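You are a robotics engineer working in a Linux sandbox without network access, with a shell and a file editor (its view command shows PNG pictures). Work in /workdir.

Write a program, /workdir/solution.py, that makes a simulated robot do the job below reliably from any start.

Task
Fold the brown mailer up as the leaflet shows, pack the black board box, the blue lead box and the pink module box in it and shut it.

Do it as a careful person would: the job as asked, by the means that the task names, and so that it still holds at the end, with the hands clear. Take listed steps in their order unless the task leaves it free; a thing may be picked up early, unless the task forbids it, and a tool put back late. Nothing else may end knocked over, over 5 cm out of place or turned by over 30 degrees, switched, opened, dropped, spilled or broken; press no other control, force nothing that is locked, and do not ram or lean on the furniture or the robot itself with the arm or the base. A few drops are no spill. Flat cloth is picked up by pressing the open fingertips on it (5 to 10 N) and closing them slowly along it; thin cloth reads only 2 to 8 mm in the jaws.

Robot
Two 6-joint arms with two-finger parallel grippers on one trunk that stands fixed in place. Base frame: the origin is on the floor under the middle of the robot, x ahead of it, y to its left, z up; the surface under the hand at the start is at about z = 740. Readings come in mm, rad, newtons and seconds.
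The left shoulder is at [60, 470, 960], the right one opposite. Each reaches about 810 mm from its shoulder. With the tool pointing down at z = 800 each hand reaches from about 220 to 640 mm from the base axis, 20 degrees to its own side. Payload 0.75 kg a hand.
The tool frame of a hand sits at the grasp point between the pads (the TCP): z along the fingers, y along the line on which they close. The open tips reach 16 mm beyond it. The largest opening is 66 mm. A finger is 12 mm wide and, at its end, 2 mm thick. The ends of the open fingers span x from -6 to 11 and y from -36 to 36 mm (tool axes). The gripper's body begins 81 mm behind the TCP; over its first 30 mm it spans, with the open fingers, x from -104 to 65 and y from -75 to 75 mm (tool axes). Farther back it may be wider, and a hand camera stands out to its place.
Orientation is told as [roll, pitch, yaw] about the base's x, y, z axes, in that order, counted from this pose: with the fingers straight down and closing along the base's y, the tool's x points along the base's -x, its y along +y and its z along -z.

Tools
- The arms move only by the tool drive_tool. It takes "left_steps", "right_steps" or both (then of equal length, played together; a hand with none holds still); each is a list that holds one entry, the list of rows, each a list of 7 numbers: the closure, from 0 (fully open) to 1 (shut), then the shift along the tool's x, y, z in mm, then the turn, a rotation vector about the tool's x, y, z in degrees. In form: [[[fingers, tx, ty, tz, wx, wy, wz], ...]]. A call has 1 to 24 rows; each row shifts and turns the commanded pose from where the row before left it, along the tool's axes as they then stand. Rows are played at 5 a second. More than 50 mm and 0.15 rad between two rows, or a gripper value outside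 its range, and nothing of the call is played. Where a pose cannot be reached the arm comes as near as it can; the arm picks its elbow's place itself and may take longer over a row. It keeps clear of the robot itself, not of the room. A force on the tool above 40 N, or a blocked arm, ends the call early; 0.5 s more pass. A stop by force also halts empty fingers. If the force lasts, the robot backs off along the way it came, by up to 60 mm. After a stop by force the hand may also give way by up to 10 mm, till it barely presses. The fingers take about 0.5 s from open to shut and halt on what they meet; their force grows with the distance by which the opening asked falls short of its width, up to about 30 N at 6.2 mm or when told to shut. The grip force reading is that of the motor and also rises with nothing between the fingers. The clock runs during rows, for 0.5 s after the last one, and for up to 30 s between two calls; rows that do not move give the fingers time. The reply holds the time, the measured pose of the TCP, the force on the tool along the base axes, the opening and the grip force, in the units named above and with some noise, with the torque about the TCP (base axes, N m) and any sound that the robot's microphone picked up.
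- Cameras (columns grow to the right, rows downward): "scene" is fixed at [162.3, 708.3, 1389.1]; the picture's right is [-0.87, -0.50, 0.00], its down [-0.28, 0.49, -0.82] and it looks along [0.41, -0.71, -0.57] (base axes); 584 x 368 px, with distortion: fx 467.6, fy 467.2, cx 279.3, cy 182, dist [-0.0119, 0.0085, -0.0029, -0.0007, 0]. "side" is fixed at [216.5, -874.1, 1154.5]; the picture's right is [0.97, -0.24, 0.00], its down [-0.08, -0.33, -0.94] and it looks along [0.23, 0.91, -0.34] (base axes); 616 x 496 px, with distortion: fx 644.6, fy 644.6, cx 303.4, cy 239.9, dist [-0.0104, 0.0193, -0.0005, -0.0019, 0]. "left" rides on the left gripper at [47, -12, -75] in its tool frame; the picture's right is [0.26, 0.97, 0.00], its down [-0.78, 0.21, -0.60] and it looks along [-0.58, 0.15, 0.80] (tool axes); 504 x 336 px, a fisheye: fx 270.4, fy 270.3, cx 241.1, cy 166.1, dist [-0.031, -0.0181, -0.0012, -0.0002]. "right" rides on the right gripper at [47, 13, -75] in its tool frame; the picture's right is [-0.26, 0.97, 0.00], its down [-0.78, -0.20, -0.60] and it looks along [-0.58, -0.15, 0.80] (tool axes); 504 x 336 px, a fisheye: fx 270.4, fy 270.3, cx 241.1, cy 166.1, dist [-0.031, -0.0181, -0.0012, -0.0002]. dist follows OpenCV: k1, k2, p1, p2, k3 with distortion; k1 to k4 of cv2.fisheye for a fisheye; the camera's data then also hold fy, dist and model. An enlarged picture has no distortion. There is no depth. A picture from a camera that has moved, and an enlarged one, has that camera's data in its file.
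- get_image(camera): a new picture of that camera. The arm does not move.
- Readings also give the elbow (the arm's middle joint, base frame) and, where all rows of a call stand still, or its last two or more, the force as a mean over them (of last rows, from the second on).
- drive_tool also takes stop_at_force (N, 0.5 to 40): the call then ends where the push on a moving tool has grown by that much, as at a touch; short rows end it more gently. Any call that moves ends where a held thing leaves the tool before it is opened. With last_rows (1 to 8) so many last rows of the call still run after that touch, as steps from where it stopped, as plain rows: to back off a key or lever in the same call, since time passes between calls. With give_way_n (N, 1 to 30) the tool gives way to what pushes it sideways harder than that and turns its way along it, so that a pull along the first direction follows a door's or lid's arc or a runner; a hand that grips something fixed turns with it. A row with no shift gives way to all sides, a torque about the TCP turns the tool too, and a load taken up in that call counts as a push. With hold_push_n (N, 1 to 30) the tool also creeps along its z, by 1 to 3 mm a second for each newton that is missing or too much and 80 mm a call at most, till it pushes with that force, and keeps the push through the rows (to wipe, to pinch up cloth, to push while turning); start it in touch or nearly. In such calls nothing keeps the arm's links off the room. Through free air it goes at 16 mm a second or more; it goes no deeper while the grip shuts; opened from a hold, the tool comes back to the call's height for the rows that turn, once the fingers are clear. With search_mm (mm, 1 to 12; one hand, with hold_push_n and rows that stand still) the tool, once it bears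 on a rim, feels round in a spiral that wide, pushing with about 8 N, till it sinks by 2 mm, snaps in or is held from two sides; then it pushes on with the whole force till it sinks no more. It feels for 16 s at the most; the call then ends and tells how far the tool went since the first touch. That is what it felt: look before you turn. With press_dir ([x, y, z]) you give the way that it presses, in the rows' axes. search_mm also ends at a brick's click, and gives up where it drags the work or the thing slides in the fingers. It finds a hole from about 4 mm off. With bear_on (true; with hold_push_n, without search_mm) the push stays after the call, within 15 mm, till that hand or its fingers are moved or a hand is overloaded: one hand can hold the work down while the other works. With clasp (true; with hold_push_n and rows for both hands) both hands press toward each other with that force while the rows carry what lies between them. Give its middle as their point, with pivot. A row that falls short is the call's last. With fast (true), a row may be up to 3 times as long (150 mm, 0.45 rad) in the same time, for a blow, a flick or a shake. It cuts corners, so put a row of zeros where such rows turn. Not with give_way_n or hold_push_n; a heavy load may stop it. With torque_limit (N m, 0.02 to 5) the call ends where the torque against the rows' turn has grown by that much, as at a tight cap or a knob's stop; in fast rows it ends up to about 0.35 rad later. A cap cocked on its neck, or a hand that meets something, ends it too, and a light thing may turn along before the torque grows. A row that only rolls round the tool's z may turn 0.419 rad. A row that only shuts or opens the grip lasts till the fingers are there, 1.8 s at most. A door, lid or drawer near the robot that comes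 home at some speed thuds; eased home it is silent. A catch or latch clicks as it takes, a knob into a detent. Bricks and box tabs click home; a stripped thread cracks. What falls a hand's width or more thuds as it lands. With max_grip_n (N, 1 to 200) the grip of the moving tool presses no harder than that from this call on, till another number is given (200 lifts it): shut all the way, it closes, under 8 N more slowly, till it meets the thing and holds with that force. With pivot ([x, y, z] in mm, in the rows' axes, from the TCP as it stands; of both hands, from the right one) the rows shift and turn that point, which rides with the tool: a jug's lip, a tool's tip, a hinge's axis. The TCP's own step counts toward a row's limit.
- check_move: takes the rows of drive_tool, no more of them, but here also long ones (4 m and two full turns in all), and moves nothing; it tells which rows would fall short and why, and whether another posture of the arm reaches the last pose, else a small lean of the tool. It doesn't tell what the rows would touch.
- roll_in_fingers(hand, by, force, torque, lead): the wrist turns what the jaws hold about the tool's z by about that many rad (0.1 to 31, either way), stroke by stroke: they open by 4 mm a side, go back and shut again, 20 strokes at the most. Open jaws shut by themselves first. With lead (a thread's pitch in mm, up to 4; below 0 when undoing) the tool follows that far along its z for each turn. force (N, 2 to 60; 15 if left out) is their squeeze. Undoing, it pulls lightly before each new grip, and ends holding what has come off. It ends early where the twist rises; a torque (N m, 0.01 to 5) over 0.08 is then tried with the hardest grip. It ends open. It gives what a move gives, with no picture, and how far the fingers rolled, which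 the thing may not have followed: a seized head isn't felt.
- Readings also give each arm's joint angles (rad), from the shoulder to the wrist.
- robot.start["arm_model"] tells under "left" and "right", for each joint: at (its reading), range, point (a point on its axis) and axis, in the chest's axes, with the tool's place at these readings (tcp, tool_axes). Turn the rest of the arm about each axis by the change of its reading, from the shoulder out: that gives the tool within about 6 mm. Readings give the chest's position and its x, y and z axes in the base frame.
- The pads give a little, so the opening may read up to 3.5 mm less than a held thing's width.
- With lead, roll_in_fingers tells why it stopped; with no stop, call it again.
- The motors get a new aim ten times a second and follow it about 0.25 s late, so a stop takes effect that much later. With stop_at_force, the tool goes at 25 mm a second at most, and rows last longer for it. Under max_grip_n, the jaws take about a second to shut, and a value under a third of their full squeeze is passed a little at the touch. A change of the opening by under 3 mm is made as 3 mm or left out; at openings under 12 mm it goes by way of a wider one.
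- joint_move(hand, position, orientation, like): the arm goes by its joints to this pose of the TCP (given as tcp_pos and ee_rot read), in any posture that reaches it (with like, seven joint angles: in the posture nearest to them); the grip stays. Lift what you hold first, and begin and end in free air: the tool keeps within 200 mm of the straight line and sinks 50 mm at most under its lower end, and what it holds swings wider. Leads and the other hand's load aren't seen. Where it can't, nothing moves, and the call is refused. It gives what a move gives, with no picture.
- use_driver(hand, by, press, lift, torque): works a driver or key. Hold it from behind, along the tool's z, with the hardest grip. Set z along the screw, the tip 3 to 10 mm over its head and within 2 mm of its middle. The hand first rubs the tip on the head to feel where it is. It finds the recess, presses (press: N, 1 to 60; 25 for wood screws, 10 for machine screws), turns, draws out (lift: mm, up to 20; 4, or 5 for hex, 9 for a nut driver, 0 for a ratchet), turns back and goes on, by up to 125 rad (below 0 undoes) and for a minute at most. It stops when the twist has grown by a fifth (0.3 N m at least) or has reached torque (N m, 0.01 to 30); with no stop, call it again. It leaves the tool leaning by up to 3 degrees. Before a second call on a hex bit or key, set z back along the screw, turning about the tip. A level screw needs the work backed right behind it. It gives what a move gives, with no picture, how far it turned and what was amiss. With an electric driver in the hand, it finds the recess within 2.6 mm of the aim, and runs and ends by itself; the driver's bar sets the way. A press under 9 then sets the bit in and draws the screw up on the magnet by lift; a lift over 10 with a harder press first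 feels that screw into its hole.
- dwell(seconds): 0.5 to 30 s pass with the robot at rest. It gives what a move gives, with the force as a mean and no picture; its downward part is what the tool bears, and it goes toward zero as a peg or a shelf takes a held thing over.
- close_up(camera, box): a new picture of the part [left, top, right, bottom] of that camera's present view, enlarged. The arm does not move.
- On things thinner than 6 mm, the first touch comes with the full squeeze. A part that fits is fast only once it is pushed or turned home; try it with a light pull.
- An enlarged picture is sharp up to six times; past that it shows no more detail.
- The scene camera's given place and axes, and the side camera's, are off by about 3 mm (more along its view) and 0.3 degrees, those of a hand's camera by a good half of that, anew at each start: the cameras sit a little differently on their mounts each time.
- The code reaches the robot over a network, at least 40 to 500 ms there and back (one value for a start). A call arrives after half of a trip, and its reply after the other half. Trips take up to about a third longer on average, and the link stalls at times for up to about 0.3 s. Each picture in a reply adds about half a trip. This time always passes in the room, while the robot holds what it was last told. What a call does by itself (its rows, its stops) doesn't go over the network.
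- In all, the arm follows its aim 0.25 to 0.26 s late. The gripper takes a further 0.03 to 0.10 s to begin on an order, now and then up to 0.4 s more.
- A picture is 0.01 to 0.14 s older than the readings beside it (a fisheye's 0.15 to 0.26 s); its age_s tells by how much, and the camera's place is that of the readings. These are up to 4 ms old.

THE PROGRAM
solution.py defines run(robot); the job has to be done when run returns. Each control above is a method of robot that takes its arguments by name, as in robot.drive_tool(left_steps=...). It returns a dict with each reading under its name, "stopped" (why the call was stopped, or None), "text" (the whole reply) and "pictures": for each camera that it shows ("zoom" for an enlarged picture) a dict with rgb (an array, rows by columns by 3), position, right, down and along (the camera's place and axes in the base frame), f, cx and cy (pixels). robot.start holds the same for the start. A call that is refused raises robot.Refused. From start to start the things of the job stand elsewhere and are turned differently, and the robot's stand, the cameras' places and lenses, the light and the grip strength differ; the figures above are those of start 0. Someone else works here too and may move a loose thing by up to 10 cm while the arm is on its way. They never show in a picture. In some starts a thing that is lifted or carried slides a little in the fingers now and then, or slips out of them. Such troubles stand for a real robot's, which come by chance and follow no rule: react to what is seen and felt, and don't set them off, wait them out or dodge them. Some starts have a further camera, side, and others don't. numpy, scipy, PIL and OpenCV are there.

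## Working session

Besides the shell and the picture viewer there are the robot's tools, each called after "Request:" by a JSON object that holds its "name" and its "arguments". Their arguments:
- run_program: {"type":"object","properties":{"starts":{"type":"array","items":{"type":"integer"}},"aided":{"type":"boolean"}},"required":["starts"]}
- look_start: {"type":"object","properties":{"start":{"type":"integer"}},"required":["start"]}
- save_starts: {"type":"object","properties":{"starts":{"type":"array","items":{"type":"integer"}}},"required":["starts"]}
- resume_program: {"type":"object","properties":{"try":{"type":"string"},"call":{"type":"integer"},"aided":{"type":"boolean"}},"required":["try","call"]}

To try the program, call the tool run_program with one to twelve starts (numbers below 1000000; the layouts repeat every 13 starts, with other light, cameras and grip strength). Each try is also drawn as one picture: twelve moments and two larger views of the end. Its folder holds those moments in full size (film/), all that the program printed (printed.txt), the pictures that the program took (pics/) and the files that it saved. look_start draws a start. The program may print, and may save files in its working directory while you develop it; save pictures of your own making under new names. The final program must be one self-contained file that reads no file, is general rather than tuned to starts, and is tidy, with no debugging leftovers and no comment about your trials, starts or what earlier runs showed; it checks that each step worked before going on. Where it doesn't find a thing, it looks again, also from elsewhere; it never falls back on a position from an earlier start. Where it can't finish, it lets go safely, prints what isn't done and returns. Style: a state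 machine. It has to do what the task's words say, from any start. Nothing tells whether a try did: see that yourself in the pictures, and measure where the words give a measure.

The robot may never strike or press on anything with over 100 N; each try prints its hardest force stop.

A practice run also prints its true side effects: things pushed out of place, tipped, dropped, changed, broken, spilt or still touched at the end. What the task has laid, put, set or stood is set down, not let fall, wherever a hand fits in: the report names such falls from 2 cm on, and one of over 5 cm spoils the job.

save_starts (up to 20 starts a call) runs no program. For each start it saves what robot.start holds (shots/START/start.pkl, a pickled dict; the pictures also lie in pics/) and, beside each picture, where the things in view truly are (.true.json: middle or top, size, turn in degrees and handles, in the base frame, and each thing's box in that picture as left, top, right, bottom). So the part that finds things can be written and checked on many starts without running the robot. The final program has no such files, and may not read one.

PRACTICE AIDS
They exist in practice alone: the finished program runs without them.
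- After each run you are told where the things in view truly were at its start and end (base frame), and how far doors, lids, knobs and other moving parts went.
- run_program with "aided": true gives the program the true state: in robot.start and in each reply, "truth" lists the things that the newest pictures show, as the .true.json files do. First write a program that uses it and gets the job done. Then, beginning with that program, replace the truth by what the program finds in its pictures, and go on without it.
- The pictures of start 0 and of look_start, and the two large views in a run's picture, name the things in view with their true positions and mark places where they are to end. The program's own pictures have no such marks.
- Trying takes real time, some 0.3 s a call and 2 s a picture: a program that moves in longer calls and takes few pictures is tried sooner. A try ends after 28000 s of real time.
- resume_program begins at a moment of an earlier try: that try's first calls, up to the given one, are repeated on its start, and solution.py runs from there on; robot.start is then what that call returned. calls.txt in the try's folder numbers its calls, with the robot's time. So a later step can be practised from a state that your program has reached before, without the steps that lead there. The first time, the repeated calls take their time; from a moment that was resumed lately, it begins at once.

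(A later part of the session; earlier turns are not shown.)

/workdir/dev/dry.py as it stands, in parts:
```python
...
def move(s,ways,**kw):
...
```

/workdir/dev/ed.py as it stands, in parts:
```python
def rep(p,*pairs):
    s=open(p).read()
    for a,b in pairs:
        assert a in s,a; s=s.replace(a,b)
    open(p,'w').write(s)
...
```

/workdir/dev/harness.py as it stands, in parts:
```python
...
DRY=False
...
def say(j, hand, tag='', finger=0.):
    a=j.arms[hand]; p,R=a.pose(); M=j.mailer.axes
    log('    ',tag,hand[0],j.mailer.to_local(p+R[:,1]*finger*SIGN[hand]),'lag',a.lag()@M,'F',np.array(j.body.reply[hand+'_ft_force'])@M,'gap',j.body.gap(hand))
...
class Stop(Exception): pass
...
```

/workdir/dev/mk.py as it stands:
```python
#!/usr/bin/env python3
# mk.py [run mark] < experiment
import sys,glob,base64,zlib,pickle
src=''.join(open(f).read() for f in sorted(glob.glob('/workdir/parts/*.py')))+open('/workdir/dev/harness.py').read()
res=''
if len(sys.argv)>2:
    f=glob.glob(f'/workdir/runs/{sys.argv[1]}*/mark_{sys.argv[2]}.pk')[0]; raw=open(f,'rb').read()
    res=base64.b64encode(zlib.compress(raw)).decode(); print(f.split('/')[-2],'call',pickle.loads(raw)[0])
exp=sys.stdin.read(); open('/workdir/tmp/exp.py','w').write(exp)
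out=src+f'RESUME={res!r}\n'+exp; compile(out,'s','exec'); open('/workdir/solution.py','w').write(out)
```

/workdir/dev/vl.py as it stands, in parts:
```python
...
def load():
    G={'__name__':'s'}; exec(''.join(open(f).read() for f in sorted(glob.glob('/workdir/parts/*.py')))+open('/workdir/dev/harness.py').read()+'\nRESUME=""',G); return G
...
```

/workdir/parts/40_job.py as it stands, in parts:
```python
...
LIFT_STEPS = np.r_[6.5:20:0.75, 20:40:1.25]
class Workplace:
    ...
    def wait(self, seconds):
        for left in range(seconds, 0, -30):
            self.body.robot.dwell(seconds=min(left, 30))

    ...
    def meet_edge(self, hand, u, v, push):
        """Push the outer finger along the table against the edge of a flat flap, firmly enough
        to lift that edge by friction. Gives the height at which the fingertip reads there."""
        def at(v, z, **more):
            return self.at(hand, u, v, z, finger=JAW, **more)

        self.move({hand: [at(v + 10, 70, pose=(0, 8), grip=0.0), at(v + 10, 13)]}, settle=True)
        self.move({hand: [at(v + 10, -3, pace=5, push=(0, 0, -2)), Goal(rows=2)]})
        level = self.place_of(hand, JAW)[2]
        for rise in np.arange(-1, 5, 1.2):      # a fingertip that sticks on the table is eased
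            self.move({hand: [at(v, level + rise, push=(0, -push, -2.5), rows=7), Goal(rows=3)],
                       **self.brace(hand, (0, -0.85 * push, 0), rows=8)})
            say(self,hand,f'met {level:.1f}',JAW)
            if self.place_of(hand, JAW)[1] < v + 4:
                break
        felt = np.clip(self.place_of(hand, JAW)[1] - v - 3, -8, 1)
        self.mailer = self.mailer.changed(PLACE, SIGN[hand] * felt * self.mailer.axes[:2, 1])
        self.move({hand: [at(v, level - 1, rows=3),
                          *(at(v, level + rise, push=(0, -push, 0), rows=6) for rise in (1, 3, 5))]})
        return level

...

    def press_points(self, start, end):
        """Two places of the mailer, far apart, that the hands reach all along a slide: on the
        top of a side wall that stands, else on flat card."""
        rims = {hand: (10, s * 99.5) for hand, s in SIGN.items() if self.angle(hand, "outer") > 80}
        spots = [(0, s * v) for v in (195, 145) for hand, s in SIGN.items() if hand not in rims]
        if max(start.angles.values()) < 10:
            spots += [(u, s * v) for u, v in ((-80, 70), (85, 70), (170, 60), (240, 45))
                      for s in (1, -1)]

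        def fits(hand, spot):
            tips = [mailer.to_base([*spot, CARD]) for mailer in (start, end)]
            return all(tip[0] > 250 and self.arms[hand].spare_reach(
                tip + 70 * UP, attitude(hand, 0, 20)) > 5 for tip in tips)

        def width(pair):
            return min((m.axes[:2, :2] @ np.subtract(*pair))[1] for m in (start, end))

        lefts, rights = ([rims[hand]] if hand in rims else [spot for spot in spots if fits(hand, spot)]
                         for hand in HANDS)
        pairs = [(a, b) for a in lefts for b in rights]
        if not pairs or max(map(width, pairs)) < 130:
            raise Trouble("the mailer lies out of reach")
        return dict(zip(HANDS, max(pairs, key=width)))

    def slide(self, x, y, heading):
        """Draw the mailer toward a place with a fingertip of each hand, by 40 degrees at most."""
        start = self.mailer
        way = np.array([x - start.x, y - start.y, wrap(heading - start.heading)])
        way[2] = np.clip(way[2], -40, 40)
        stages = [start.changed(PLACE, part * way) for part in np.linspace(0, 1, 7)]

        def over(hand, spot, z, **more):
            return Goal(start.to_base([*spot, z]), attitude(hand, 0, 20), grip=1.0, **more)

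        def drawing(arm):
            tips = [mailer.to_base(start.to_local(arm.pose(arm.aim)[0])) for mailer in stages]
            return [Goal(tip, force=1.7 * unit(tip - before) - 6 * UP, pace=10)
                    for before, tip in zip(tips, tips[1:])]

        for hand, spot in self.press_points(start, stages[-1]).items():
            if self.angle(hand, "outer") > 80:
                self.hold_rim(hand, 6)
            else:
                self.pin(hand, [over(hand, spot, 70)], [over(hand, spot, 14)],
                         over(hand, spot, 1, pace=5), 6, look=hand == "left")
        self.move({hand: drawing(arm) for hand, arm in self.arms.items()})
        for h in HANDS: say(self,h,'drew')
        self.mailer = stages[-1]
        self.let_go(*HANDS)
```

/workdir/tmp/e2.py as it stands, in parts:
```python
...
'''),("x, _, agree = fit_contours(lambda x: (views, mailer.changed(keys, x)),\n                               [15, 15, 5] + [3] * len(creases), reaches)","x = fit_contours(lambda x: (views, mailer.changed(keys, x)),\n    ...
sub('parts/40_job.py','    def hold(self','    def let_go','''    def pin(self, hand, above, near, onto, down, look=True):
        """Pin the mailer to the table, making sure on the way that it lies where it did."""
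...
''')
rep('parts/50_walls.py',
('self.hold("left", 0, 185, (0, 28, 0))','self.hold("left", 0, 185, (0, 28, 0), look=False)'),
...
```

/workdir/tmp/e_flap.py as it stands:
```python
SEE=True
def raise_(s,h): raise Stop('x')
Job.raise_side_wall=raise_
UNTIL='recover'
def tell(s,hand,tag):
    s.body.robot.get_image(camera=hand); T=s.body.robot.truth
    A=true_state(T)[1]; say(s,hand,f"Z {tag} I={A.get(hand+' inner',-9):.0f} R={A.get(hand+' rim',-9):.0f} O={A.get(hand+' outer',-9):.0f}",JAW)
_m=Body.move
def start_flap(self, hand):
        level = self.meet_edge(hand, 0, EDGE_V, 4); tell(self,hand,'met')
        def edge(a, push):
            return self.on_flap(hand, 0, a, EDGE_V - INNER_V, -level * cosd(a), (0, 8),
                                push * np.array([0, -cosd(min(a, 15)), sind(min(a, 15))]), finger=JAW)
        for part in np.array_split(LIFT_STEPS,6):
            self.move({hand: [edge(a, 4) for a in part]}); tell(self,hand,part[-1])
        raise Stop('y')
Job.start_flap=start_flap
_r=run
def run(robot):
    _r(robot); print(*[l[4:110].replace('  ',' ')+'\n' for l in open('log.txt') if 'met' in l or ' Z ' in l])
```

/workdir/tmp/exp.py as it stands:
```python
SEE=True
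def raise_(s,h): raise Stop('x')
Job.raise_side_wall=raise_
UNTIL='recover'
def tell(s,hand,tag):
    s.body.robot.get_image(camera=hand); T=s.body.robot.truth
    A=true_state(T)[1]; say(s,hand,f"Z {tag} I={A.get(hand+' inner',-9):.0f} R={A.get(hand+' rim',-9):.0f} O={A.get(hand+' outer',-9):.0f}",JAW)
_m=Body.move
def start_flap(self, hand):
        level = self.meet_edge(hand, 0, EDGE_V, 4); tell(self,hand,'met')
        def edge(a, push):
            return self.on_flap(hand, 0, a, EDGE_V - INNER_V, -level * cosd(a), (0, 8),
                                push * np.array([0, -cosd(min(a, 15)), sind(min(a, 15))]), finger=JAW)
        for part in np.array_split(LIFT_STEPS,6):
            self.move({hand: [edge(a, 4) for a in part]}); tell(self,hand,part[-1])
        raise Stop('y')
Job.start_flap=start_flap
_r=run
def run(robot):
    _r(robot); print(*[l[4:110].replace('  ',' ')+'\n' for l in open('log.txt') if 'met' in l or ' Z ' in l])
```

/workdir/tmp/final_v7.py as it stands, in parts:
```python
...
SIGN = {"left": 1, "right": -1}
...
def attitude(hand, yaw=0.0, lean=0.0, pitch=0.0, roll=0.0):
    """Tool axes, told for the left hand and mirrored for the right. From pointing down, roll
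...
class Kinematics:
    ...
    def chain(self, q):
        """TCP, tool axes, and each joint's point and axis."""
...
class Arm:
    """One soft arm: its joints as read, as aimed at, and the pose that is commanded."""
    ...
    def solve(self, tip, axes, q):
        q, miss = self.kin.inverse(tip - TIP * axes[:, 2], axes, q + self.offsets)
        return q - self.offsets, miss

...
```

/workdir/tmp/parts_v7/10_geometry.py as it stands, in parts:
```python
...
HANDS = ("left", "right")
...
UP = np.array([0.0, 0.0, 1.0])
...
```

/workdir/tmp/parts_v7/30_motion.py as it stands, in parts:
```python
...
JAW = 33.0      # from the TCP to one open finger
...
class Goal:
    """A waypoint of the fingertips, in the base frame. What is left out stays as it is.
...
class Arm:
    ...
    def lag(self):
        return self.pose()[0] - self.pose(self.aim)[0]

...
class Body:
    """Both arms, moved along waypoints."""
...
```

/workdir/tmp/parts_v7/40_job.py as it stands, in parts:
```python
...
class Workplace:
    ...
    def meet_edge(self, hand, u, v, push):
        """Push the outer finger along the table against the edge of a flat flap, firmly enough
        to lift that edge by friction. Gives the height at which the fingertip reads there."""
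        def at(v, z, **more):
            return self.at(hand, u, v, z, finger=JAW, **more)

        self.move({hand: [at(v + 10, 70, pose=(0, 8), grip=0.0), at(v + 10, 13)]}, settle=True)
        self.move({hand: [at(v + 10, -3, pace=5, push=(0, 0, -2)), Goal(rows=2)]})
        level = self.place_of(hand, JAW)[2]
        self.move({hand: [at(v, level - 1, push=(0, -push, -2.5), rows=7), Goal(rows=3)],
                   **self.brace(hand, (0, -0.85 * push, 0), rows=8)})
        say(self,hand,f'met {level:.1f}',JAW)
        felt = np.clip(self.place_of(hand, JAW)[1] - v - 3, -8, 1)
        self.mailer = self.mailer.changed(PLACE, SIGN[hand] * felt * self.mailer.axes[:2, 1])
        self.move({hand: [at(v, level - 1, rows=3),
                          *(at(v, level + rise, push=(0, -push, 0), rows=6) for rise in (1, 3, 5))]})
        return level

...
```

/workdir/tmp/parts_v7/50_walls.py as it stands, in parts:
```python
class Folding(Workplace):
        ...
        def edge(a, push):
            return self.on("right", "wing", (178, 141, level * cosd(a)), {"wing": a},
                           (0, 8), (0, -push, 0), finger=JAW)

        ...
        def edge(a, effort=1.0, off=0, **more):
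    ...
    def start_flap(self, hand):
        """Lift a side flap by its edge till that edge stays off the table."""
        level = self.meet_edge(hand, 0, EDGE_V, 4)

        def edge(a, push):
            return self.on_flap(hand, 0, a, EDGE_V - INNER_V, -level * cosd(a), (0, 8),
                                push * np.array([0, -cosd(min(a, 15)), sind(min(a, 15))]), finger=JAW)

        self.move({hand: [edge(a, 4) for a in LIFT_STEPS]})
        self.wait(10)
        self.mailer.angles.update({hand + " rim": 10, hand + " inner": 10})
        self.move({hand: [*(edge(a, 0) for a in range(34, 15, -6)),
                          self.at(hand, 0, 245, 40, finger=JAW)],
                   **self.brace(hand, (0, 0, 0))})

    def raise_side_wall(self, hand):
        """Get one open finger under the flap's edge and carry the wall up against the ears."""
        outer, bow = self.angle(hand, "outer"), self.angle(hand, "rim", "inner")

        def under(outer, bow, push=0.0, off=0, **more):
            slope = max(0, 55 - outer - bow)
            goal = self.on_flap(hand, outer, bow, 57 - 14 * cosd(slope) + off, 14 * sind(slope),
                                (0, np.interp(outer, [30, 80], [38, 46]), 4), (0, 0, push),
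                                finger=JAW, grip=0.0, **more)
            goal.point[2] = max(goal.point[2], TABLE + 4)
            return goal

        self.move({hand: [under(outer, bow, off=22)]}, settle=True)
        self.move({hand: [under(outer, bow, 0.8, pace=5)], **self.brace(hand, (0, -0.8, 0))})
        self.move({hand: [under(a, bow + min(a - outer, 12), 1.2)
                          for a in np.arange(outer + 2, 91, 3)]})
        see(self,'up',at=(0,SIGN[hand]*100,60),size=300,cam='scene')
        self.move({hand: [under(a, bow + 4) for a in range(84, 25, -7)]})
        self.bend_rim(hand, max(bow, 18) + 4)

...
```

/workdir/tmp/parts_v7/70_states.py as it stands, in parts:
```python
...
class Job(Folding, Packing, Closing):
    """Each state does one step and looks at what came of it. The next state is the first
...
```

```bash
cd /workdir; cat > tmp/c.py <<'E'
import pickle,numpy as np
G={}; exec(open('tmp/final_v7.py').read(),G); globals().update(G)
st=pickle.load(open('shots/5/start.pkl','rb'))
def c(hand,p,pose,finger):
    a=Arm(st,hand); R=attitude(hand,*pose); p=np.array(p,float)
    q,m=a.solve(p-SIGN[hand]*finger*R[:,1],R,a.q); tcp,ax,pts,js=a.kin.chain(q)
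    J=np.cross(js,p-pts).T/1000; C=J@np.diag(1/a.STIFFNESS)@J.T*1000
    print(hand,p,pose,'Czz %.2f'%C[2,2],'c(x,y)',(C[2,:2]/C[2,2]).round(2),'Cxx,yy,xy',C[0,0].round(1),C[1,1].round(1),C[0,1].round(1))
c('right',(405,-247,741),(0,8),33); c('left',(405,205,741),(0,8),33); c('right',(508,-161,741),(0,8),33)
c('right',(405,-247,741),(0,5),33); c('right',(405,-247,741),(0,8,-8),33); c('right',(405,-247,741),(0,8,8),33)
c('right',(360,-215,743),(0,20),0); c('left',(360,175,743),(0,20),0);c('right',(360,-215,743),(0,20,-12),0);c('right',(360,-215,743),(0,8,-12),0)
c('right',(405,-247,744),(0,38,4),33)
E
python3 tmp/c.py
```

```text
right [ 405. -247.  741.] (0, 8) Czz 0.81 c(x,y) [0.76 0.46] Cxx,yy,xy 3.7 4.8 -1.8
left [405. 205. 741.] (0, 8) Czz 0.91 c(x,y) [ 0.67 -0.49] Cxx,yy,xy 4.2 5.0 2.3
right [ 508. -161.  741.] (0, 8) Czz 1.43 c(x,y) [0.5  0.32] Cxx,yy,xy 5.0 7.8 -4.1
right [ 405. -247.  741.] (0, 5) Czz 0.81 c(x,y) [0.77 0.36] Cxx,yy,xy 3.8 4.9 -1.9
right [ 405. -247.  741.] (0, 8, -8) Czz 0.82 c(x,y) [0.42 0.53] Cxx,yy,xy 3.7 5.5 -2.2
right [ 405. -247.  741.] (0, 8, 8) Czz 0.86 c(x,y) [0.98 0.47] Cxx,yy,xy 3.5 4.2 -1.4
right [ 360. -215.  743.] (0, 20) Czz 0.86 c(x,y) [0.71 0.8 ] Cxx,yy,xy 3.6 3.3 -1.3
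left [360. 175. 743.] (0, 20) Czz 0.98 c(x,y) [ 0.64 -0.8 ] Cxx,yy,xy 4.0 3.4 1.5
right [ 360. -215.  743.] (0, 20, -12) Czz 1.00 c(x,y) [0.34 1.01] Cxx,yy,xy 3.5 4.3 -1.3
right [ 360. -215.  743.] (0, 8, -12) Czz 0.84 c(x,y) [0.24 0.92] Cxx,yy,xy 3.6 4.8 -1.7
right [ 405. -247.  744.] (0, 38, 4) Czz 1.13 c(x,y) [0.63 0.76] Cxx,yy,xy 3.2 4.0 -1.6
```

```bash
cd /workdir; cp tmp/parts_v7/40_job.py parts/40_job.py; python3 - <<'E'
import sys; sys.path.insert(0,'dev')
from ed import rep
rep('parts/40_job.py',("""        to lift that edge by friction. Gives the height at which the fingertip reads there.\"\"\"
        def at(v, z, **more):
            return self.at(hand, u, v, z, finger=JAW, **more)

        self.move({hand: [at(v + 10, 70, pose=(0, 8), grip=0.0), at(v + 10, 13)]}, settle=True)
        self.move({hand: [at(v + 10, -3, pace=5, push=(0, 0, -2)), Goal(rows=2)]})
""","""        to lift that edge by friction. Gives the height at which the fingertip reads there.
        It comes aslant, since a tip that is pushed away from the shoulder digs in.\"\"\"
        def at(z, off=0, **more):
            return self.at(hand, u + 0.8 * off, v + off, z, finger=JAW, **more)

        self.move({hand: [at(70, 10, pose=(0, 8), grip=0.0), at(13, 10)]}, settle=True)
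        self.move({hand: [at(-3, 10, pace=5, push=(0, 0, -2)), Goal(rows=2)]})
"""),("at(v, level - 1, push","at(level - 1, push"),("at(v, level - 1, rows=3)","at(level - 1, rows=3)"),("at(v, level + rise,","at(level + rise,"))
E
python3 dev/mk.py 080_start106 side_wall_right1 < tmp/e_flap.py
```

```text
080_start106 call 588
```

Request:
{"name": "resume_program", "arguments": {"try": "080_start106", "call": 588, "aided": true}}

```text
start 106: the program ran to its end; ended at 1231 s after 35 calls; force stops 0; side effects: sample mailer is still touched; sample mailer right inner is still touched; picture: runs/083_start106/film.png
truly, at the start (base frame, mm): brown mailer middle [335.0, -128.0, 741.0], turned -59.0 degrees; black board box middle [342.0, -472.0, 749.0], turned 70.0 degrees; brown mailer inside top [339.0, -126.0, 743.0], turned -59.0 degrees; blue lead box middle [451.0, 279.0, 750.0], turned -8.0 degrees; pink module box middle [538.0, -342.0, 757.0], turned -135.0 degrees; brown mailer left back ear middle [344.0, 22.0, 741.0], turned to 0.0 degrees (shut 90.0, open 0.0); brown mailer left outer wall middle [268.0, -14.0, 741.0], turned to -0.0 degrees (shut 90.0, open 0.0); brown mailer left lid wing middle [425.0, 56.0, 741.0], turned to 0.0 degrees (shut 90.0, open 0.0); brown mailer left wall top middle [252.0, 14.0, 741.0], turned to 0.0 degrees (shut 90.0, open 0.0); brown mailer back wall middle [409.0, -85.0, 741.0], turned to -0.0 degrees (shut 90.0, open 0.0); brown mailer left inner wall middle [235.0, 41.0, 741.0], turned to 0.0 degrees (shut 90.0, open 0.0); brown mailer lid middle [481.0, -42.0, 741.0], turned to -0.0 degrees (shut 90.0, open 0.0); brown mailer right inner wall middle [435.0, -298.0, 741.0], turned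 to 0.0 degrees (shut 90.0, open 0.0); brown mailer right front ear middle [326.0, -279.0, 741.0], turned to -0.0 degrees (shut 90.0, open 0.0); brown mailer left front ear middle [200.0, -64.0, 741.0], turned to -0.0 degrees (shut 90.0, open 0.0); brown mailer right wall top middle [419.0, -270.0, 741.0], turned to 0.0 degrees (shut 90.0, open 0.0)
truly, at the end (base frame, mm): brown mailer middle [400.0, -22.0, 741.0], turned -86.0 degrees; black board box middle [342.0, -472.0, 749.0], turned 70.0 degrees; brown mailer inside top [404.0, -22.0, 743.0], turned -86.0 degrees; blue lead box middle [483.0, 329.0, 750.0], turned 11.0 degrees; pink module box middle [546.0, -419.0, 757.0], turned 6.0 degrees; brown mailer right inner wall middle [414.0, -214.0, 757.0], turned to 15.8 degrees (shut 90.0, open 0.0); brown mailer right wall top middle [412.0, -187.0, 742.0], turned to 14.2 degrees (shut 90.0, open 0.0); brown mailer left back ear middle [425.0, 81.0, 769.0], turned to 87.5 degrees (shut 90.0, open 0.0); brown mailer left front ear middle [358.0, 82.0, 771.0], turned to 74.7 degrees (shut 90.0, open 0.0); brown mailer right outer wall middle [409.0, -154.0, 741.0], turned to -0.0 degrees (shut 90.0, open 0.0); brown mailer front wall middle [342.0, -26.0, 770.0], turned to 85.9 degrees (shut 90.0, open 0.0); brown mailer left outer wall middle [391.0, 110.0, 741.0], turned to 0.0 degrees (shut 90.0, open 0.0); brown mailer back wall middle [457.0, -18.0, 771.0], turned to 89.4 degrees (shut 90.0, open 0.0); brown mailer right back ear middle [439.0, -122.0, 769.0], turned to 84.2 degrees (shut 90.0, open 0.0); brown mailer right front ear middle [373.0, -124.0, 771.0], turned to 90.0 degrees (shut 90.0, open 0.0); brown mailer left wall top middle [389.0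, 142.0, 742.0], turned to 0.3 degrees (shut 90.0, open 0.0)
truly, parts that move: brown mailer left back ear turns from 90 (shut) to 0 (open) degrees: 0 at the start, 0 to 87.5 on the way, 87.5 at the end; brown mailer left outer wall turns from 90 (shut) to 0 (open) degrees: -0 at the start, -0 to -0 on the way, 0 at the end; brown mailer left lid wing turns from 90 (shut) to 0 (open) degrees: 0 at the start, 0 to 0.2 on the way, 0.2 at the end; brown mailer left wall top turns from 90 (shut) to 0 (open) degrees: 0 at the start, 0 to 0.3 on the way, 0.3 at the end; brown mailer back wall turns from 90 (shut) to 0 (open) degrees: -0 at the start, -0 to 89.4 on the way, 89.4 at the end; brown mailer left inner wall turns from 90 (shut) to 0 (open) degrees: 0 at the start, 0 to 0.1 on the way, 0.1 at the end; brown mailer lid turns from 90 (shut) to 0 (open) degrees: -0 at the start, -0.4 to -0 on the way, -0.4 at the end; brown mailer right inner wall turns from 90 (shut) to 0 (open) degrees: 0 at the start, -0.1 to 15.8 on the way, 15.8 at the end
 .. side_wall_right1
 met 1.9 r [  2.4 -225.1  1.9] lag [ 3.1 -0.2 1.5] F [ 4.2 -8.8 6.4] gap 66.1

  Z met I=-0 R=-0 O=0 r [  1.6 -226.9  1.6] lag [ 2.4 -2. -4.9] F [ 3.6 -10.6 -2. ] gap 66.1

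  Z 10.25 I=-0 R=-0 O=2 r [  0.8 -226.9  4.5] lag [ 1.7 -3. -7.8] F [ 3.6 -9.9 -2.8] gap 66.1

  Z 14.75 I=-0 R=0 O=3 r [ -0. -227.   7.9] lag [ 0.9 -4. -9. ] F [ 3.1 -10.3 -2. ] gap 66.1

  Z 19.25 I=2 R=2 O=3 r [ -0.2 -226.9  11.8] lag [ 0.8 -5.4 -9.6] F [ 1.7 -11.8 -1.5] gap 66.1

  Z 26.25 I=8 R=8 O=-0 r [ -0.4 -225.1  17.7] lag [ 0.7 -6.3 -10.5] F [ 0.9 -12.  -0.6] gap 66.1

  Z 32.5 I=12 R=11 O=-0 r [ -0.9 -223.1  24. ] lag [ 0.2 -7.4 -9.8] F [ 0.4 -12.5 -0.1] gap 66.1

  Z 38.75 I=16 R=14 O=-0 r [ -0.1 -220.2  30.4] lag [ 0.9 -8.1 -8.7] F [ 1.8 -12.5  1.4] gap 66.1
```

```bash
cd /workdir; sed -i 's/np.array_split(LIFT_STEPS,6)/np.array_split(LIFT_STEPS,3)/' tmp/e_flap.py; python3 dev/mk.py 078_start40 side_wall_right1 < tmp/e_flap.py; for d in runs/078* runs/074*; do grep -h "^LOOK.* RO=.*RR=.*RI=" $d/log.txt | head -1 | cut -d' ' -f10-13 | tr '\n' ' '; grep -h "^LOOK.* LO=.*LR=.*LI=" $d/log.txt | head -1 | cut -d' ' -f10-13; done
```

```text
078_start40 call 367
RO=-0(0) RR=9(2) RI=1(9) | LO=-0(0) LR=12(-0) LI=7(20) |
RO=2(0) RR=-20(6) RI=31(6) | LO=-1(1) LR=28(1) LI=-2(24) |
RO=0(0) RR=0(-0) RI=10(11) | LO=-1(1) LR=13(1) LI=12(23) |
RO=1(0) RR=2(2) RI=7(8) | LO=1(0) LR=-18(-0) LI=37(18) |
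RO=-0(0) RR=2(-0) RI=14(15) | LO=-1(0) LR=9(-0) LI=10(18) |
RO=-1(-0) RR=3(1) RI=14(14) | LO=-1(0) LR=8(-0) LI=13(20) |
RO=-1(0) RR=3(-1) RI=7(10) | LO=-0(1) LR=13(1) LI=6(18) |
RO=-1(0) RR=7(-1) RI=7(12) | LO=-1(-0) LR=13(0) LI=8(21) |
RO=-0(0) RR=1(-0) RI=13(13) | LO=-1(0) LR=11(-0) LI=7(17) |
RO=0(-0) RR=-2(0) RI=21(19) | LO=-0(0) LR=6(-1) LI=14(20) |
RO=0(0) RR=5(3) RI=6(6) | LO=-0(0) LR=4(-1) LI=15(20) |
RO=-0(0) RR=7(4) RI=4(8) | 
```

```bash
cd /workdir; python3 - <<'E'
import sys; sys.path.insert(0,'dev')
from ed import rep
rep('parts/50_walls.py',("""        self.move({hand: [edge(a, 4) for a in LIFT_STEPS]})
        self.wait(10)
""","""        self.move({hand: [edge(a, 4) for a in LIFT_STEPS]})
        sag = np.clip(-self.arms[hand].lag()[2], 2, 10)
        say(self,hand,'Z lifted',JAW)
        self.move({hand: [edge(a, 4) for a in np.linspace(39, 37 + sag, 7)]})
        say(self,hand,'Z more',JAW)
        self.wait(10)
"""))
E
cat > tmp/e_flap2.py <<'E'
def raise_(s,h): raise Stop('x')
Job.raise_side_wall=raise_
UNTIL='recover'
_r=run
def run(robot):
    _r(robot); print(*[l[:100].replace('  ',' ').strip()+'\n' for l in open('log.txt') if 'met' in l or 'LOOK' in l or ' Z ' in l])
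E
python3 dev/mk.py 078_start40 side_wall_right1 < tmp/e_flap2.py
```

```text
078_start40 call 367
```

Request:
{"name": "resume_program", "arguments": {"try": "078_start40", "call": 367, "aided": true}}

```text
start 40: the program ran to its end; ended at 819 s after 31 calls; force stops 0; side effects: sample mailer is still touched; picture: runs/084_start40/film.png
truly, at the start (base frame, mm): brown mailer middle [353.0, -75.0, 741.0], turned -102.0 degrees; black board box middle [588.0, -415.0, 749.0], turned -79.0 degrees; brown mailer inside top [357.0, -76.0, 743.0], turned -102.0 degrees; blue lead box middle [612.0, 225.0, 750.0], turned 164.0 degrees; pink module box middle [500.0, -315.0, 757.0], turned -111.0 degrees; brown mailer left outer wall middle [381.0, 54.0, 741.0], turned to -0.0 degrees (shut 90.0, open 0.0); brown mailer left wall top middle [387.0, 86.0, 741.0], turned to 0.0 degrees (shut 90.0, open 0.0); brown mailer left front ear middle [297.0, 64.0, 741.0], turned to -0.0 degrees (shut 90.0, open 0.0); brown mailer left inner wall middle [394.0, 117.0, 741.0], turned to 0.0 degrees (shut 90.0, open 0.0); brown mailer right back ear middle [409.0, -215.0, 741.0], turned to 0.0 degrees (shut 90.0, open 0.0); brown mailer right inner wall middle [312.0, -267.0, 741.0], turned to 0.0 degrees (shut 90.0, open 0.0); brown mailer right wall top middle [318.0, -236.0, 741.0], turned to 0.0 degrees (shut 90.0, open 0.0); brown mailer left back ear middle [461.0, 29.0, 741.0], turned to 0.0 degrees (shut 90.0, open 0.0); brown mailer right outer wall middle [325.0, -205.0, 741.0], turned to -0.0 degrees (shut 90.0, open 0.0); brown mailer right lid wing middle [496.0, -221.0, 741.0], turned to 0.0 degrees (shut 90.0, open 0.0); brown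 mailer front wall middle [269.0, -57.0, 741.0], turned to 0.0 degrees (shut 90.0, open 0.0)
truly, at the end (base frame, mm): brown mailer middle [400.0, -21.0, 741.0], turned -88.0 degrees; black board box middle [588.0, -415.0, 749.0], turned -79.0 degrees; brown mailer inside top [404.0, -21.0, 743.0], turned -88.0 degrees; blue lead box middle [546.0, 327.0, 750.0], turned -179.0 degrees; pink module box middle [459.0, -418.0, 757.0], turned 7.0 degrees; brown mailer left front ear middle [365.0, 77.0, 769.0], turned to 92.6 degrees (shut 90.0, open 0.0); brown mailer left back ear middle [429.0, 80.0, 770.0], turned to 90.5 degrees (shut 90.0, open 0.0); brown mailer front wall middle [343.0, -22.0, 770.0], turned to 89.8 degrees (shut 90.0, open 0.0); brown mailer back wall middle [457.0, -19.0, 771.0], turned to 87.9 degrees (shut 90.0, open 0.0); brown mailer left outer wall middle [396.0, 112.0, 742.0], turned to 0.0 degrees (shut 90.0, open 0.0); brown mailer left wall top middle [395.0, 144.0, 742.0], turned to 0.2 degrees (shut 90.0, open 0.0); brown mailer lid middle [460.0, -19.0, 854.0], turned to 0.0 degrees (shut 90.0, open 0.0); brown mailer left lid wing middle [457.0, 94.0, 855.0], turned to -0.2 degrees (shut 90.0, open 0.0); brown mailer left inner wall middle [394.0, 176.0, 742.0], turned to 0.0 degrees (shut 90.0, open 0.0); brown mailer right front ear middle [371.0, -122.0, 769.0], turned to 87.9 degrees (shut 90.0, open 0.0); brown mailer right back ear middle [436.0, -119.0, 770.0], turned to 90.8 degrees (shut 90.0, open 0.0)
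truly, parts that move: brown mailer left outer wall turns from 90 (shut) to 0 (open) degrees: -0 at the start, -0.1 to 1.1 on the way, 0 at the end; brown mailer left wall top turns from 90 (shut) to 0 (open) degrees: 0 at the start, -0.7 to 0.3 on the way, 0.2 at the end; brown mailer left front ear turns from 90 (shut) to 0 (open) degrees: -0 at the start, -72 to 154.9 on the way, 92.6 at the end; brown mailer left inner wall turns from 90 (shut) to 0 (open) degrees: 0 at the start, 0 to 0.8 on the way, 0 at the end; brown mailer right back ear turns from 90 (shut) to 0 (open) degrees: 0 at the start, -72.5 to 152.1 on the way, 90.8 at the end; brown mailer right inner wall turns from 90 (shut) to 0 (open) degrees: 0 at the start, 0 to 46.5 on the way, 24.3 at the end; brown mailer right wall top turns from 90 (shut) to 0 (open) degrees: 0 at the start, -0.3 to 14.6 on the way, 1.3 at the end; brown mailer left back ear turns from 90 (shut) to 0 (open) degrees: 0 at the start, -72.5 to 151.5 on the way, 90.5 at the end
 .. side_wall_right1
met 0.3 r [  3. -225.3  0.1] lag [ 3.5 -0.4 1.1] F [ 4.2 -8.  2.8] gap 66.0
 Z lifted r [  1.5 -215.2  37.4] lag [ 2.5 -2.4 -0.5] F [-0.4 -9.6 2.9] gap 66.0
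 Z more r [  1.2 -213.4  39.3] lag [ 2.1 -0.7 1.2] F [-0.6 -9.6 4.4] gap 66.0
 LOOK 398 404 -19 1.7 err 4.3 1.9 -0.3 RO=-1(1) RR=21(1) RI=3(24) |
```

```bash
cd /workdir; python3 dev/mk.py 080_start106 side_wall_right1 < tmp/e_flap2.py
```

```text
080_start106 call 588
```

Request:
{"name": "resume_program", "arguments": {"try": "080_start106", "call": 588, "aided": true}}

```text
start 106: the program ran to its end; ended at 1247 s after 33 calls; force stops 0; side effects: sample mailer is still touched; picture: runs/085_start106/film.png
truly, at the start (base frame, mm): brown mailer middle [335.0, -128.0, 741.0], turned -59.0 degrees; black board box middle [342.0, -472.0, 749.0], turned 70.0 degrees; brown mailer inside top [339.0, -126.0, 743.0], turned -59.0 degrees; blue lead box middle [451.0, 279.0, 750.0], turned -8.0 degrees; pink module box middle [538.0, -342.0, 757.0], turned -135.0 degrees; brown mailer left back ear middle [344.0, 22.0, 741.0], turned to 0.0 degrees (shut 90.0, open 0.0); brown mailer left outer wall middle [268.0, -14.0, 741.0], turned to -0.0 degrees (shut 90.0, open 0.0); brown mailer left lid wing middle [425.0, 56.0, 741.0], turned to 0.0 degrees (shut 90.0, open 0.0); brown mailer left wall top middle [252.0, 14.0, 741.0], turned to 0.0 degrees (shut 90.0, open 0.0); brown mailer back wall middle [409.0, -85.0, 741.0], turned to -0.0 degrees (shut 90.0, open 0.0); brown mailer left inner wall middle [235.0, 41.0, 741.0], turned to 0.0 degrees (shut 90.0, open 0.0); brown mailer lid middle [481.0, -42.0, 741.0], turned to -0.0 degrees (shut 90.0, open 0.0); brown mailer right inner wall middle [435.0, -298.0, 741.0], turned to 0.0 degrees (shut 90.0, open 0.0); brown mailer right front ear middle [326.0, -279.0, 741.0],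 turned to -0.0 degrees (shut 90.0, open 0.0); brown mailer left front ear middle [200.0, -64.0, 741.0], turned to -0.0 degrees (shut 90.0, open 0.0); brown mailer right wall top middle [419.0, -270.0, 741.0], turned to 0.0 degrees (shut 90.0, open 0.0)
truly, at the end (base frame, mm): brown mailer middle [400.0, -21.0, 741.0], turned -86.0 degrees; black board box middle [342.0, -472.0, 749.0], turned 70.0 degrees; brown mailer inside top [404.0, -21.0, 743.0], turned -86.0 degrees; blue lead box middle [483.0, 329.0, 750.0], turned 11.0 degrees; pink module box middle [546.0, -419.0, 757.0], turned 6.0 degrees; brown mailer left back ear middle [424.0, 82.0, 769.0], turned to 87.4 degrees (shut 90.0, open 0.0); brown mailer left front ear middle [357.0, 82.0, 771.0], turned to 74.7 degrees (shut 90.0, open 0.0); brown mailer front wall middle [341.0, -26.0, 770.0], turned to 85.9 degrees (shut 90.0, open 0.0); brown mailer back wall middle [456.0, -17.0, 771.0], turned to 89.4 degrees (shut 90.0, open 0.0); brown mailer left outer wall middle [390.0, 111.0, 742.0], turned to 0.3 degrees (shut 90.0, open 0.0); brown mailer left wall top middle [388.0, 143.0, 742.0], turned to 0.3 degrees (shut 90.0, open 0.0); brown mailer lid middle [457.0, -17.0, 854.0], turned to -0.3 degrees (shut 90.0, open 0.0); brown mailer left lid wing middle [449.0, 96.0, 855.0], turned to 0.2 degrees (shut 90.0, open 0.0); brown mailer left inner wall middle [385.0, 175.0, 742.0], turned to 0.1 degrees (shut 90.0, open 0.0); brown mailer right front ear middle [373.0, -123.0, 771.0], turned to 90.0 degrees (shut 90.0, open 0.0); brown mailer right back ear middle [439.0, -121.0, 769.0], turned to 84.2 degrees (shut 90.0, open 0.0)
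truly, parts that move: brown mailer left back ear turns from 90 (shut) to 0 (open) degrees: 0 at the start, 0 to 87.5 on the way, 87.4 at the end; brown mailer left outer wall turns from 90 (shut) to 0 (open) degrees: -0 at the start, -0 to 0.3 on the way, 0.3 at the end; brown mailer left lid wing turns from 90 (shut) to 0 (open) degrees: 0 at the start, 0 to 0.2 on the way, 0.2 at the end; brown mailer left wall top turns from 90 (shut) to 0 (open) degrees: 0 at the start, 0 to 0.3 on the way, 0.3 at the end; brown mailer back wall turns from 90 (shut) to 0 (open) degrees: -0 at the start, -0 to 89.4 on the way, 89.4 at the end; brown mailer left inner wall turns from 90 (shut) to 0 (open) degrees: 0 at the start, 0 to 0.1 on the way, 0.1 at the end; brown mailer lid turns from 90 (shut) to 0 (open) degrees: -0 at the start, -0.4 to -0 on the way, -0.3 at the end; brown mailer right inner wall turns from 90 (shut) to 0 (open) degrees: 0 at the start, 0 to 35 on the way, 12.6 at the end
 .. side_wall_right1
met 1.9 r [  2.4 -224.   1.9] lag [2.9 1. 1.5] F [ 3.5 -7.9 6.5] gap 66.1
 Z lifted r [ -0.5 -220.8  29.4] lag [ 0.6 -8.8 -9.8] F [ 0.2 -12.6  1.8] gap 66.1
 Z more r [ -0.4 -215.5  37.8] lag [ 0.7 -8.9 -7.5] F [ -1.8 -13.2  4.6] gap 66.1
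 LOOK 621 406 -23 4.5 err 6.4 -1.5 0.5 RO=-1(0) RR=20(-1) RI=-7(13) |
```

```bash
cd /workdir; python3 - <<'E'
import sys; sys.path.insert(0,'dev')
from ed import rep
rep('parts/50_walls.py',("""        sag = np.clip(-self.arms[hand].lag()[2], 2, 10)
        say(self,hand,'Z lifted',JAW)
        self.move({hand: [edge(a, 4) for a in np.linspace(39, 37 + sag, 7)]})
""","""        sag = np.clip(-self.arms[hand].lag()[2], 0, 10)
        say(self,hand,'Z lifted',JAW)
        self.move({hand: [edge(a, 4) for a in np.arange(39, 40 + 1.4 * sag, 1.25)]})
"""),("[under(outer, bow, off=22)]","[under(outer, bow, off=22, u=14)]"))
rep('parts/40_job.py',("def press_points(self, start, end):","def press_points(self, start, end, pose):"),
("tip + 70 * UP, attitude(hand, 0, 20))","tip + 70 * UP, attitude(hand, *pose))"),
("""in np.linspace(0, 1, 7)]

""","""in np.linspace(0, 1, 7)]
        pose = (0, 20, -12 if way[0] > 20 else 0)       # the tips trail, or they would dig in

"""),("attitude(hand, 0, 20), grip=1.0, **more)","attitude(hand, *pose), grip=1.0, **more)"),
("self.press_points(start, stages[-1])","self.press_points(start, stages[-1], pose)"))
E
cat > tmp/e_sl.py <<'E'
UNTIL=('recover','front','centre_3982')
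_r=run
def run(robot):
    _r(robot); DRY or print(*[l[:100].replace('  ',' ').strip()+'\n' for l in open('log.txt') if 'drew' in l or 'LOOK' in l or ' Z ' in l])
E
python3 dev/mk.py 080_start106 centre_3981 < tmp/e_sl.py; python3 dev/dry.py | cut -c1-150
```

```text
080_start106 call 258
slide:1253>pin:1023 l-LI[1-4/5 7]
slide:1253>pin:1023 r-RI[1-4/5 7]
do_centre:1977>slide:1255 l-LI[0-9/12 7] r-RI[0-10/12 7]
slide:1258>let_go:1042 l-LI[0-2/7 7] r-RI[0-2/7 7]
inspect:1135>look_at_mailer:1127 jump 21
 .. front_wall1
dry ok
```

Request:
{"name": "resume_program", "arguments": {"try": "080_start106", "call": 258, "aided": true}}

```text
start 106: the program ran to its end; ended at 487 s after 21 calls; force stops 1, the hardest at 40 N; side effects: sample mailer left inner is still touched; picture: runs/086_start106/film.png
truly, at the start (base frame, mm): brown mailer middle [335.0, -128.0, 741.0], turned -59.0 degrees; black board box middle [342.0, -472.0, 749.0], turned 70.0 degrees; brown mailer inside top [339.0, -126.0, 743.0], turned -59.0 degrees; blue lead box middle [451.0, 279.0, 750.0], turned -8.0 degrees; pink module box middle [538.0, -342.0, 757.0], turned -135.0 degrees; brown mailer left back ear middle [344.0, 22.0, 741.0], turned to 0.0 degrees (shut 90.0, open 0.0); brown mailer left outer wall middle [268.0, -14.0, 741.0], turned to -0.0 degrees (shut 90.0, open 0.0); brown mailer left lid wing middle [425.0, 56.0, 741.0], turned to 0.0 degrees (shut 90.0, open 0.0); brown mailer left wall top middle [252.0, 14.0, 741.0], turned to 0.0 degrees (shut 90.0, open 0.0); brown mailer back wall middle [409.0, -85.0, 741.0], turned to -0.0 degrees (shut 90.0, open 0.0); brown mailer left inner wall middle [235.0, 41.0, 741.0], turned to 0.0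 degrees (shut 90.0, open 0.0); brown mailer lid middle [481.0, -42.0, 741.0], turned to -0.0 degrees (shut 90.0, open 0.0); brown mailer right inner wall middle [435.0, -298.0, 741.0], turned to 0.0 degrees (shut 90.0, open 0.0); brown mailer right front ear middle [326.0, -279.0, 741.0], turned to -0.0 degrees (shut 90.0, open 0.0); brown mailer left front ear middle [200.0, -64.0, 741.0], turned to -0.0 degrees (shut 90.0, open 0.0); brown mailer right wall top middle [419.0, -270.0, 741.0], turned to 0.0 degrees (shut 90.0, open 0.0)
truly, at the end (base frame, mm): brown mailer middle [334.0, -20.0, 742.0], turned -90.0 degrees; black board box middle [342.0, -472.0, 749.0], turned 70.0 degrees; brown mailer inside top [338.0, -20.0, 743.0], turned -90.0 degrees; blue lead box middle [483.0, 329.0, 750.0], turned 11.0 degrees; pink module box middle [546.0, -419.0, 757.0], turned 6.0 degrees; brown mailer left inner wall middle [334.0, 176.0, 741.0], turned to 0.2 degrees (shut 90.0, open 0.0); brown mailer right inner wall middle [333.0, -217.0, 742.0], turned to 0.4 degrees (shut 90.0, open 0.0); brown mailer right wall top middle [333.0, -185.0, 742.0], turned to -0.4 degrees (shut 90.0, open 0.0); brown mailer left wall top middle [334.0, 145.0, 741.0], turned to -0.2 degrees (shut 90.0, open 0.0); brown mailer right outer wall middle [334.0, -153.0, 742.0], turned to 0.0 degrees (shut 90.0, open 0.0); brown mailer left outer wall middle [334.0, 112.0, 742.0], turned to 0.0 degrees (shut 90.0, open 0.0); brown mailer right back ear middle [406.0, -138.0, 770.0], turned to -43.3 degrees (shut 90.0, open 0.0); brown mailer left back ear middle [406.0, 98.0, 770.0], turned to -43.2 degrees (shut 90.0, open 0.0); brown mailer right front ear middle [251.0, -145.0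, 750.0], turned to 0.0 degrees (shut 90.0, open 0.0); brown mailer left front ear middle [251.0, 105.0, 750.0], turned to 0.3 degrees (shut 90.0, open 0.0); brown mailer right lid wing middle [390.0, -133.0, 855.0], turned to -8.4 degrees (shut 90.0, open 0.0)
truly, parts that move: brown mailer left back ear turns from 90 (shut) to 0 (open) degrees: 0 at the start, -75.8 to 0.5 on the way, -43.2 at the end; brown mailer left outer wall turns from 90 (shut) to 0 (open) degrees: -0 at the start, -0.1 to 2.8 on the way, 0 at the end; brown mailer left lid wing turns from 90 (shut) to 0 (open) degrees: 0 at the start, 0 to 0.3 on the way, 0.2 at the end; brown mailer left wall top turns from 90 (shut) to 0 (open) degrees: 0 at the start, -0.8 to 0.5 on the way, -0.2 at the end; brown mailer back wall turns from 90 (shut) to 0 (open) degrees: -0 at the start, -0.1 to 161.4 on the way, 91.9 at the end; brown mailer left inner wall turns from 90 (shut) to 0 (open) degrees: 0 at the start, 0 to 0.9 on the way, 0.2 at the end; brown mailer lid turns from 90 (shut) to 0 (open) degrees: -0 at the start, -11.1 to 26.4 on the way, -0.6 at the end; brown mailer right inner wall turns from 90 (shut) to 0 (open) degrees: 0 at the start, 0 to 0.4 on the way, 0.4 at the end
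trouble: the arm was stopped: stopped in row 4 (right hand): the force on the tool passed its limit at 40 N (the readings are from after the stop); the commanded pose is now the measured one
 .. recover1
```

```bash
cd /workdir; cat > tmp/sag.py <<'E'
import pickle,glob,numpy as np
np.set_printoptions(precision=2,suppress=True,linewidth=200)
for d in sorted(glob.glob('runs/078*')+glob.glob('runs/074*')+glob.glob('runs/080*')):
    out=''
    for h in ('left','right'):
        R=[];S=[]
        for f in glob.glob(d+'/look*.pk'):
            L=pickle.load(open(f,'rb'))
            if 'job' not in L or L['tag'] not in('table','survey','hover'): continue
            a=L['job'][2]['body'][2]['arms'][h][2]; R.append(np.degrees(a['aim']-a['q']+a['trim'])); S.append(a['sense'])
        for f in glob.glob(d+'/mark*.pk'):
            if 'survey' in f: continue
            a=pickle.load(open(f,'rb'))[1]['job'][2]['body'][2]['arms'][h][2]; R.append(np.degrees(a['aim']-a['q']+a['trim'])); S.append(a['sense'])
        R=np.array(R);S=np.array(S)
        out+=' '+h[0]+' '+' '.join('%5.2f/%5.2f'%tuple(np.median(R[S[:,j]*s>.9,j]) if (S[:,j]*s>.9).any() else np.nan for s in(1,-1)) for j in (1,2,4))
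    print(d[5:],out)
E
python3 tmp/sag.py 2>&1 | tail -14
```

```text
074_start25  l -0.07/ 0.46 -0.68/-0.19  0.65/ 0.41 r -0.10/-0.23  0.16/-0.15 -0.10/-0.17
074_start26  l  0.62/ 0.27 -0.04/-0.02  0.04/-0.09 r -0.09/-0.08  0.05/-0.02 -0.27/ 0.29
074_start28  l  0.04/ 0.60 -0.46/-0.50  0.12/ 0.23 r -0.07/-0.14  0.19/-0.10 -0.22/ 0.24
074_start33  l  0.27/ 0.64 -0.21/-0.31  0.24/ 0.01 r -0.06/ 0.08  0.27/-0.10  0.03/-0.32
074_start34  l  0.00/ 0.63 -0.46/-0.20  0.19/ 0.03 r -0.20/ 0.05 -0.19/-0.20 -0.10/ 0.31
074_start40  l  0.75/ 0.47 -0.39/-0.06  0.41/-0.34 r  0.14/ 0.71 -0.38/ 0.14 -0.05/ 0.49
078_start33  l  0.21/ 0.75 -0.37/-0.64  0.38/ 0.12 r -0.13/-0.37  0.26/-0.12 -0.20/ 0.05
078_start34  l  0.40/ 0.78 -0.25/-0.20  0.03/-0.09 r  0.04/-0.01 -0.17/-0.21  0.20/ 0.33
078_start40  l   nan/ 0.33 -0.18/-0.41  0.31/ 0.18 r -0.10/-0.09 -0.34/-0.11 -0.06/ 0.54
078_start42  l -0.02/ 0.18 -0.34/-0.14  0.29/ 0.55 r -0.01/-0.42  0.14/-0.10 -0.42/ 0.14
078_start43  l -0.09/ 0.33 -0.12/-0.30 -0.05/ 0.01 r  0.07/ 0.13 -0.06/-0.22 -0.11/-0.12
078_start44  l  0.27/ 0.40 -0.04/-0.16  0.16/-0.06 r  0.07/-0.31  0.10/ 0.08  0.02/ 0.20
080_start106  l  0.03/ 0.59 -0.81/-0.51  0.59/ 0.52 r -0.06/-0.05 -0.55/-0.17 -0.04/ 0.37
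```

```bash
cd /workdir; cat > tmp/e_sl2.py <<'E'
UNTIL=('recover','front','centre_3982')
_m=Body.move
def mv(s,ways,**k):
    if len(ways)==2 and len(ways['left'])==6:
        j=JJ[0]
        for h in HANDS: say(j,h,'Z 0')
        for i in range(6):
            _m(s,{h:[ways[h][i]] for h in ways},**k)
            for h in HANDS: say(j,h,f'Z {i+1}')
        raise Stop('s')
    _m(s,ways,**k)
Body.move=mv
JJ=[]; _b=begin
def begin(r): JJ.append(_b(r)); return JJ[0]
_r=run
def run(robot):
    _r(robot); DRY or print(*[l[:100].replace('  ',' ').strip()[:-7]+'\n' for l in open('log.txt') if 'drew' in l or 'LOOK' in l or ' Z ' in l])
E
python3 dev/mk.py 080_start106 centre_3981 < tmp/e_sl2.py
```

```text
080_start106 call 258
```

Request:
{"name": "resume_program", "arguments": {"try": "080_start106", "call": 258, "aided": true}}

```text
start 106: the program ran to its end; ended at 487 s after 21 calls; force stops 1, the hardest at 40 N; side effects: sample mailer left inner is still touched; picture: runs/087_start106/film.png
truly, at the start (base frame, mm): brown mailer middle [335.0, -128.0, 741.0], turned -59.0 degrees; black board box middle [342.0, -472.0, 749.0], turned 70.0 degrees; brown mailer inside top [339.0, -126.0, 743.0], turned -59.0 degrees; blue lead box middle [451.0, 279.0, 750.0], turned -8.0 degrees; pink module box middle [538.0, -342.0, 757.0], turned -135.0 degrees; brown mailer left back ear middle [344.0, 22.0, 741.0], turned to 0.0 degrees (shut 90.0, open 0.0); brown mailer left outer wall middle [268.0, -14.0, 741.0], turned to -0.0 degrees (shut 90.0, open 0.0); brown mailer left lid wing middle [425.0, 56.0, 741.0], turned to 0.0 degrees (shut 90.0, open 0.0); brown mailer left wall top middle [252.0, 14.0, 741.0], turned to 0.0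 degrees (shut 90.0, open 0.0); brown mailer back wall middle [409.0, -85.0, 741.0], turned to -0.0 degrees (shut 90.0, open 0.0); brown mailer left inner wall middle [235.0, 41.0, 741.0], turned to 0.0 degrees (shut 90.0, open 0.0); brown mailer lid middle [481.0, -42.0, 741.0], turned to -0.0 degrees (shut 90.0, open 0.0); brown mailer right inner wall middle [435.0, -298.0, 741.0], turned to 0.0 degrees (shut 90.0, open 0.0); brown mailer right front ear middle [326.0, -279.0, 741.0], turned to -0.0 degrees (shut 90.0, open 0.0); brown mailer left front ear middle [200.0, -64.0, 741.0], turned to -0.0 degrees (shut 90.0, open 0.0); brown mailer right wall top middle [419.0, -270.0, 741.0], turned to 0.0 degrees (shut 90.0, open 0.0)
truly, at the end (base frame, mm): brown mailer middle [329.0, -21.0, 741.0], turned -90.0 degrees; black board box middle [342.0, -472.0, 749.0], turned 70.0 degrees; brown mailer inside top [333.0, -21.0, 743.0], turned -90.0 degrees; blue lead box middle [483.0, 329.0, 750.0], turned 11.0 degrees; pink module box middle [546.0, -419.0, 757.0], turned 6.0 degrees; brown mailer left inner wall middle [329.0, 175.0, 741.0], turned to 0.2 degrees (shut 90.0, open 0.0); brown mailer right inner wall middle [329.0, -218.0, 742.0], turned to 0.3 degrees (shut 90.0, open 0.0); brown mailer right wall top middle [329.0, -186.0, 742.0], turned to -0.3 degrees (shut 90.0, open 0.0); brown mailer left wall top middle [329.0, 144.0, 741.0], turned to -0.2 degrees (shut 90.0, open 0.0); brown mailer right outer wall middle [329.0, -154.0, 742.0], turned to 0.0 degrees (shut 90.0, open 0.0); brown mailer left outer wall middle [329.0, 111.0, 742.0], turned to 0.0 degrees (shut 90.0, open 0.0); brown mailer right back ear middle [402.0, -139.0, 770.0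], turned to -43.3 degrees (shut 90.0, open 0.0); brown mailer left back ear middle [401.0, 97.0, 770.0], turned to -43.2 degrees (shut 90.0, open 0.0); brown mailer right front ear middle [246.0, -146.0, 750.0], turned to 0.0 degrees (shut 90.0, open 0.0); brown mailer left front ear middle [246.0, 103.0, 750.0], turned to 0.3 degrees (shut 90.0, open 0.0); brown mailer right lid wing middle [385.0, -134.0, 855.0], turned to -8.4 degrees (shut 90.0, open 0.0)
truly, parts that move: brown mailer left back ear turns from 90 (shut) to 0 (open) degrees: 0 at the start, -43.3 to 0 on the way, -43.2 at the end; brown mailer left outer wall turns from 90 (shut) to 0 (open) degrees: -0 at the start, -0 to -0 on the way, 0 at the end; brown mailer left lid wing turns from 90 (shut) to 0 (open) degrees: 0 at the start, 0 to 0.2 on the way, 0.2 at the end; brown mailer left wall top turns from 90 (shut) to 0 (open) degrees: 0 at the start, -0.2 to 0 on the way, -0.2 at the end; brown mailer back wall turns from 90 (shut) to 0 (open) degrees: -0 at the start, -0 to 92 on the way, 91.9 at the end; brown mailer left inner wall turns from 90 (shut) to 0 (open) degrees: 0 at the start, 0 to 0.2 on the way, 0.2 at the end; brown mailer lid turns from 90 (shut) to 0 (open) degrees: -0 at the start, -0.6 to -0 on the way, -0.6 at the end; brown mailer right inner wall turns from 90 (shut) to 0 (open) degrees: 0 at the start, 0 to 0.3 on the way, 0.3 at the end
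trouble: the arm was stopped: stopped in row 2 (right hand): the force on the tool passed its limit at 40 N (the readings are from after the stop); the commanded pose is now the measured one
 .. recover1
Z 0 l [ 1.3 193.5  5.3] lag [ 1.3 -1.5 4.3] F [-3.4 3. 16.4] 
 Z 0 r [  0.7 -196.1  4.9] lag [ 0.7 -1.1 3.9] F [-6. -2. 23.1]
```

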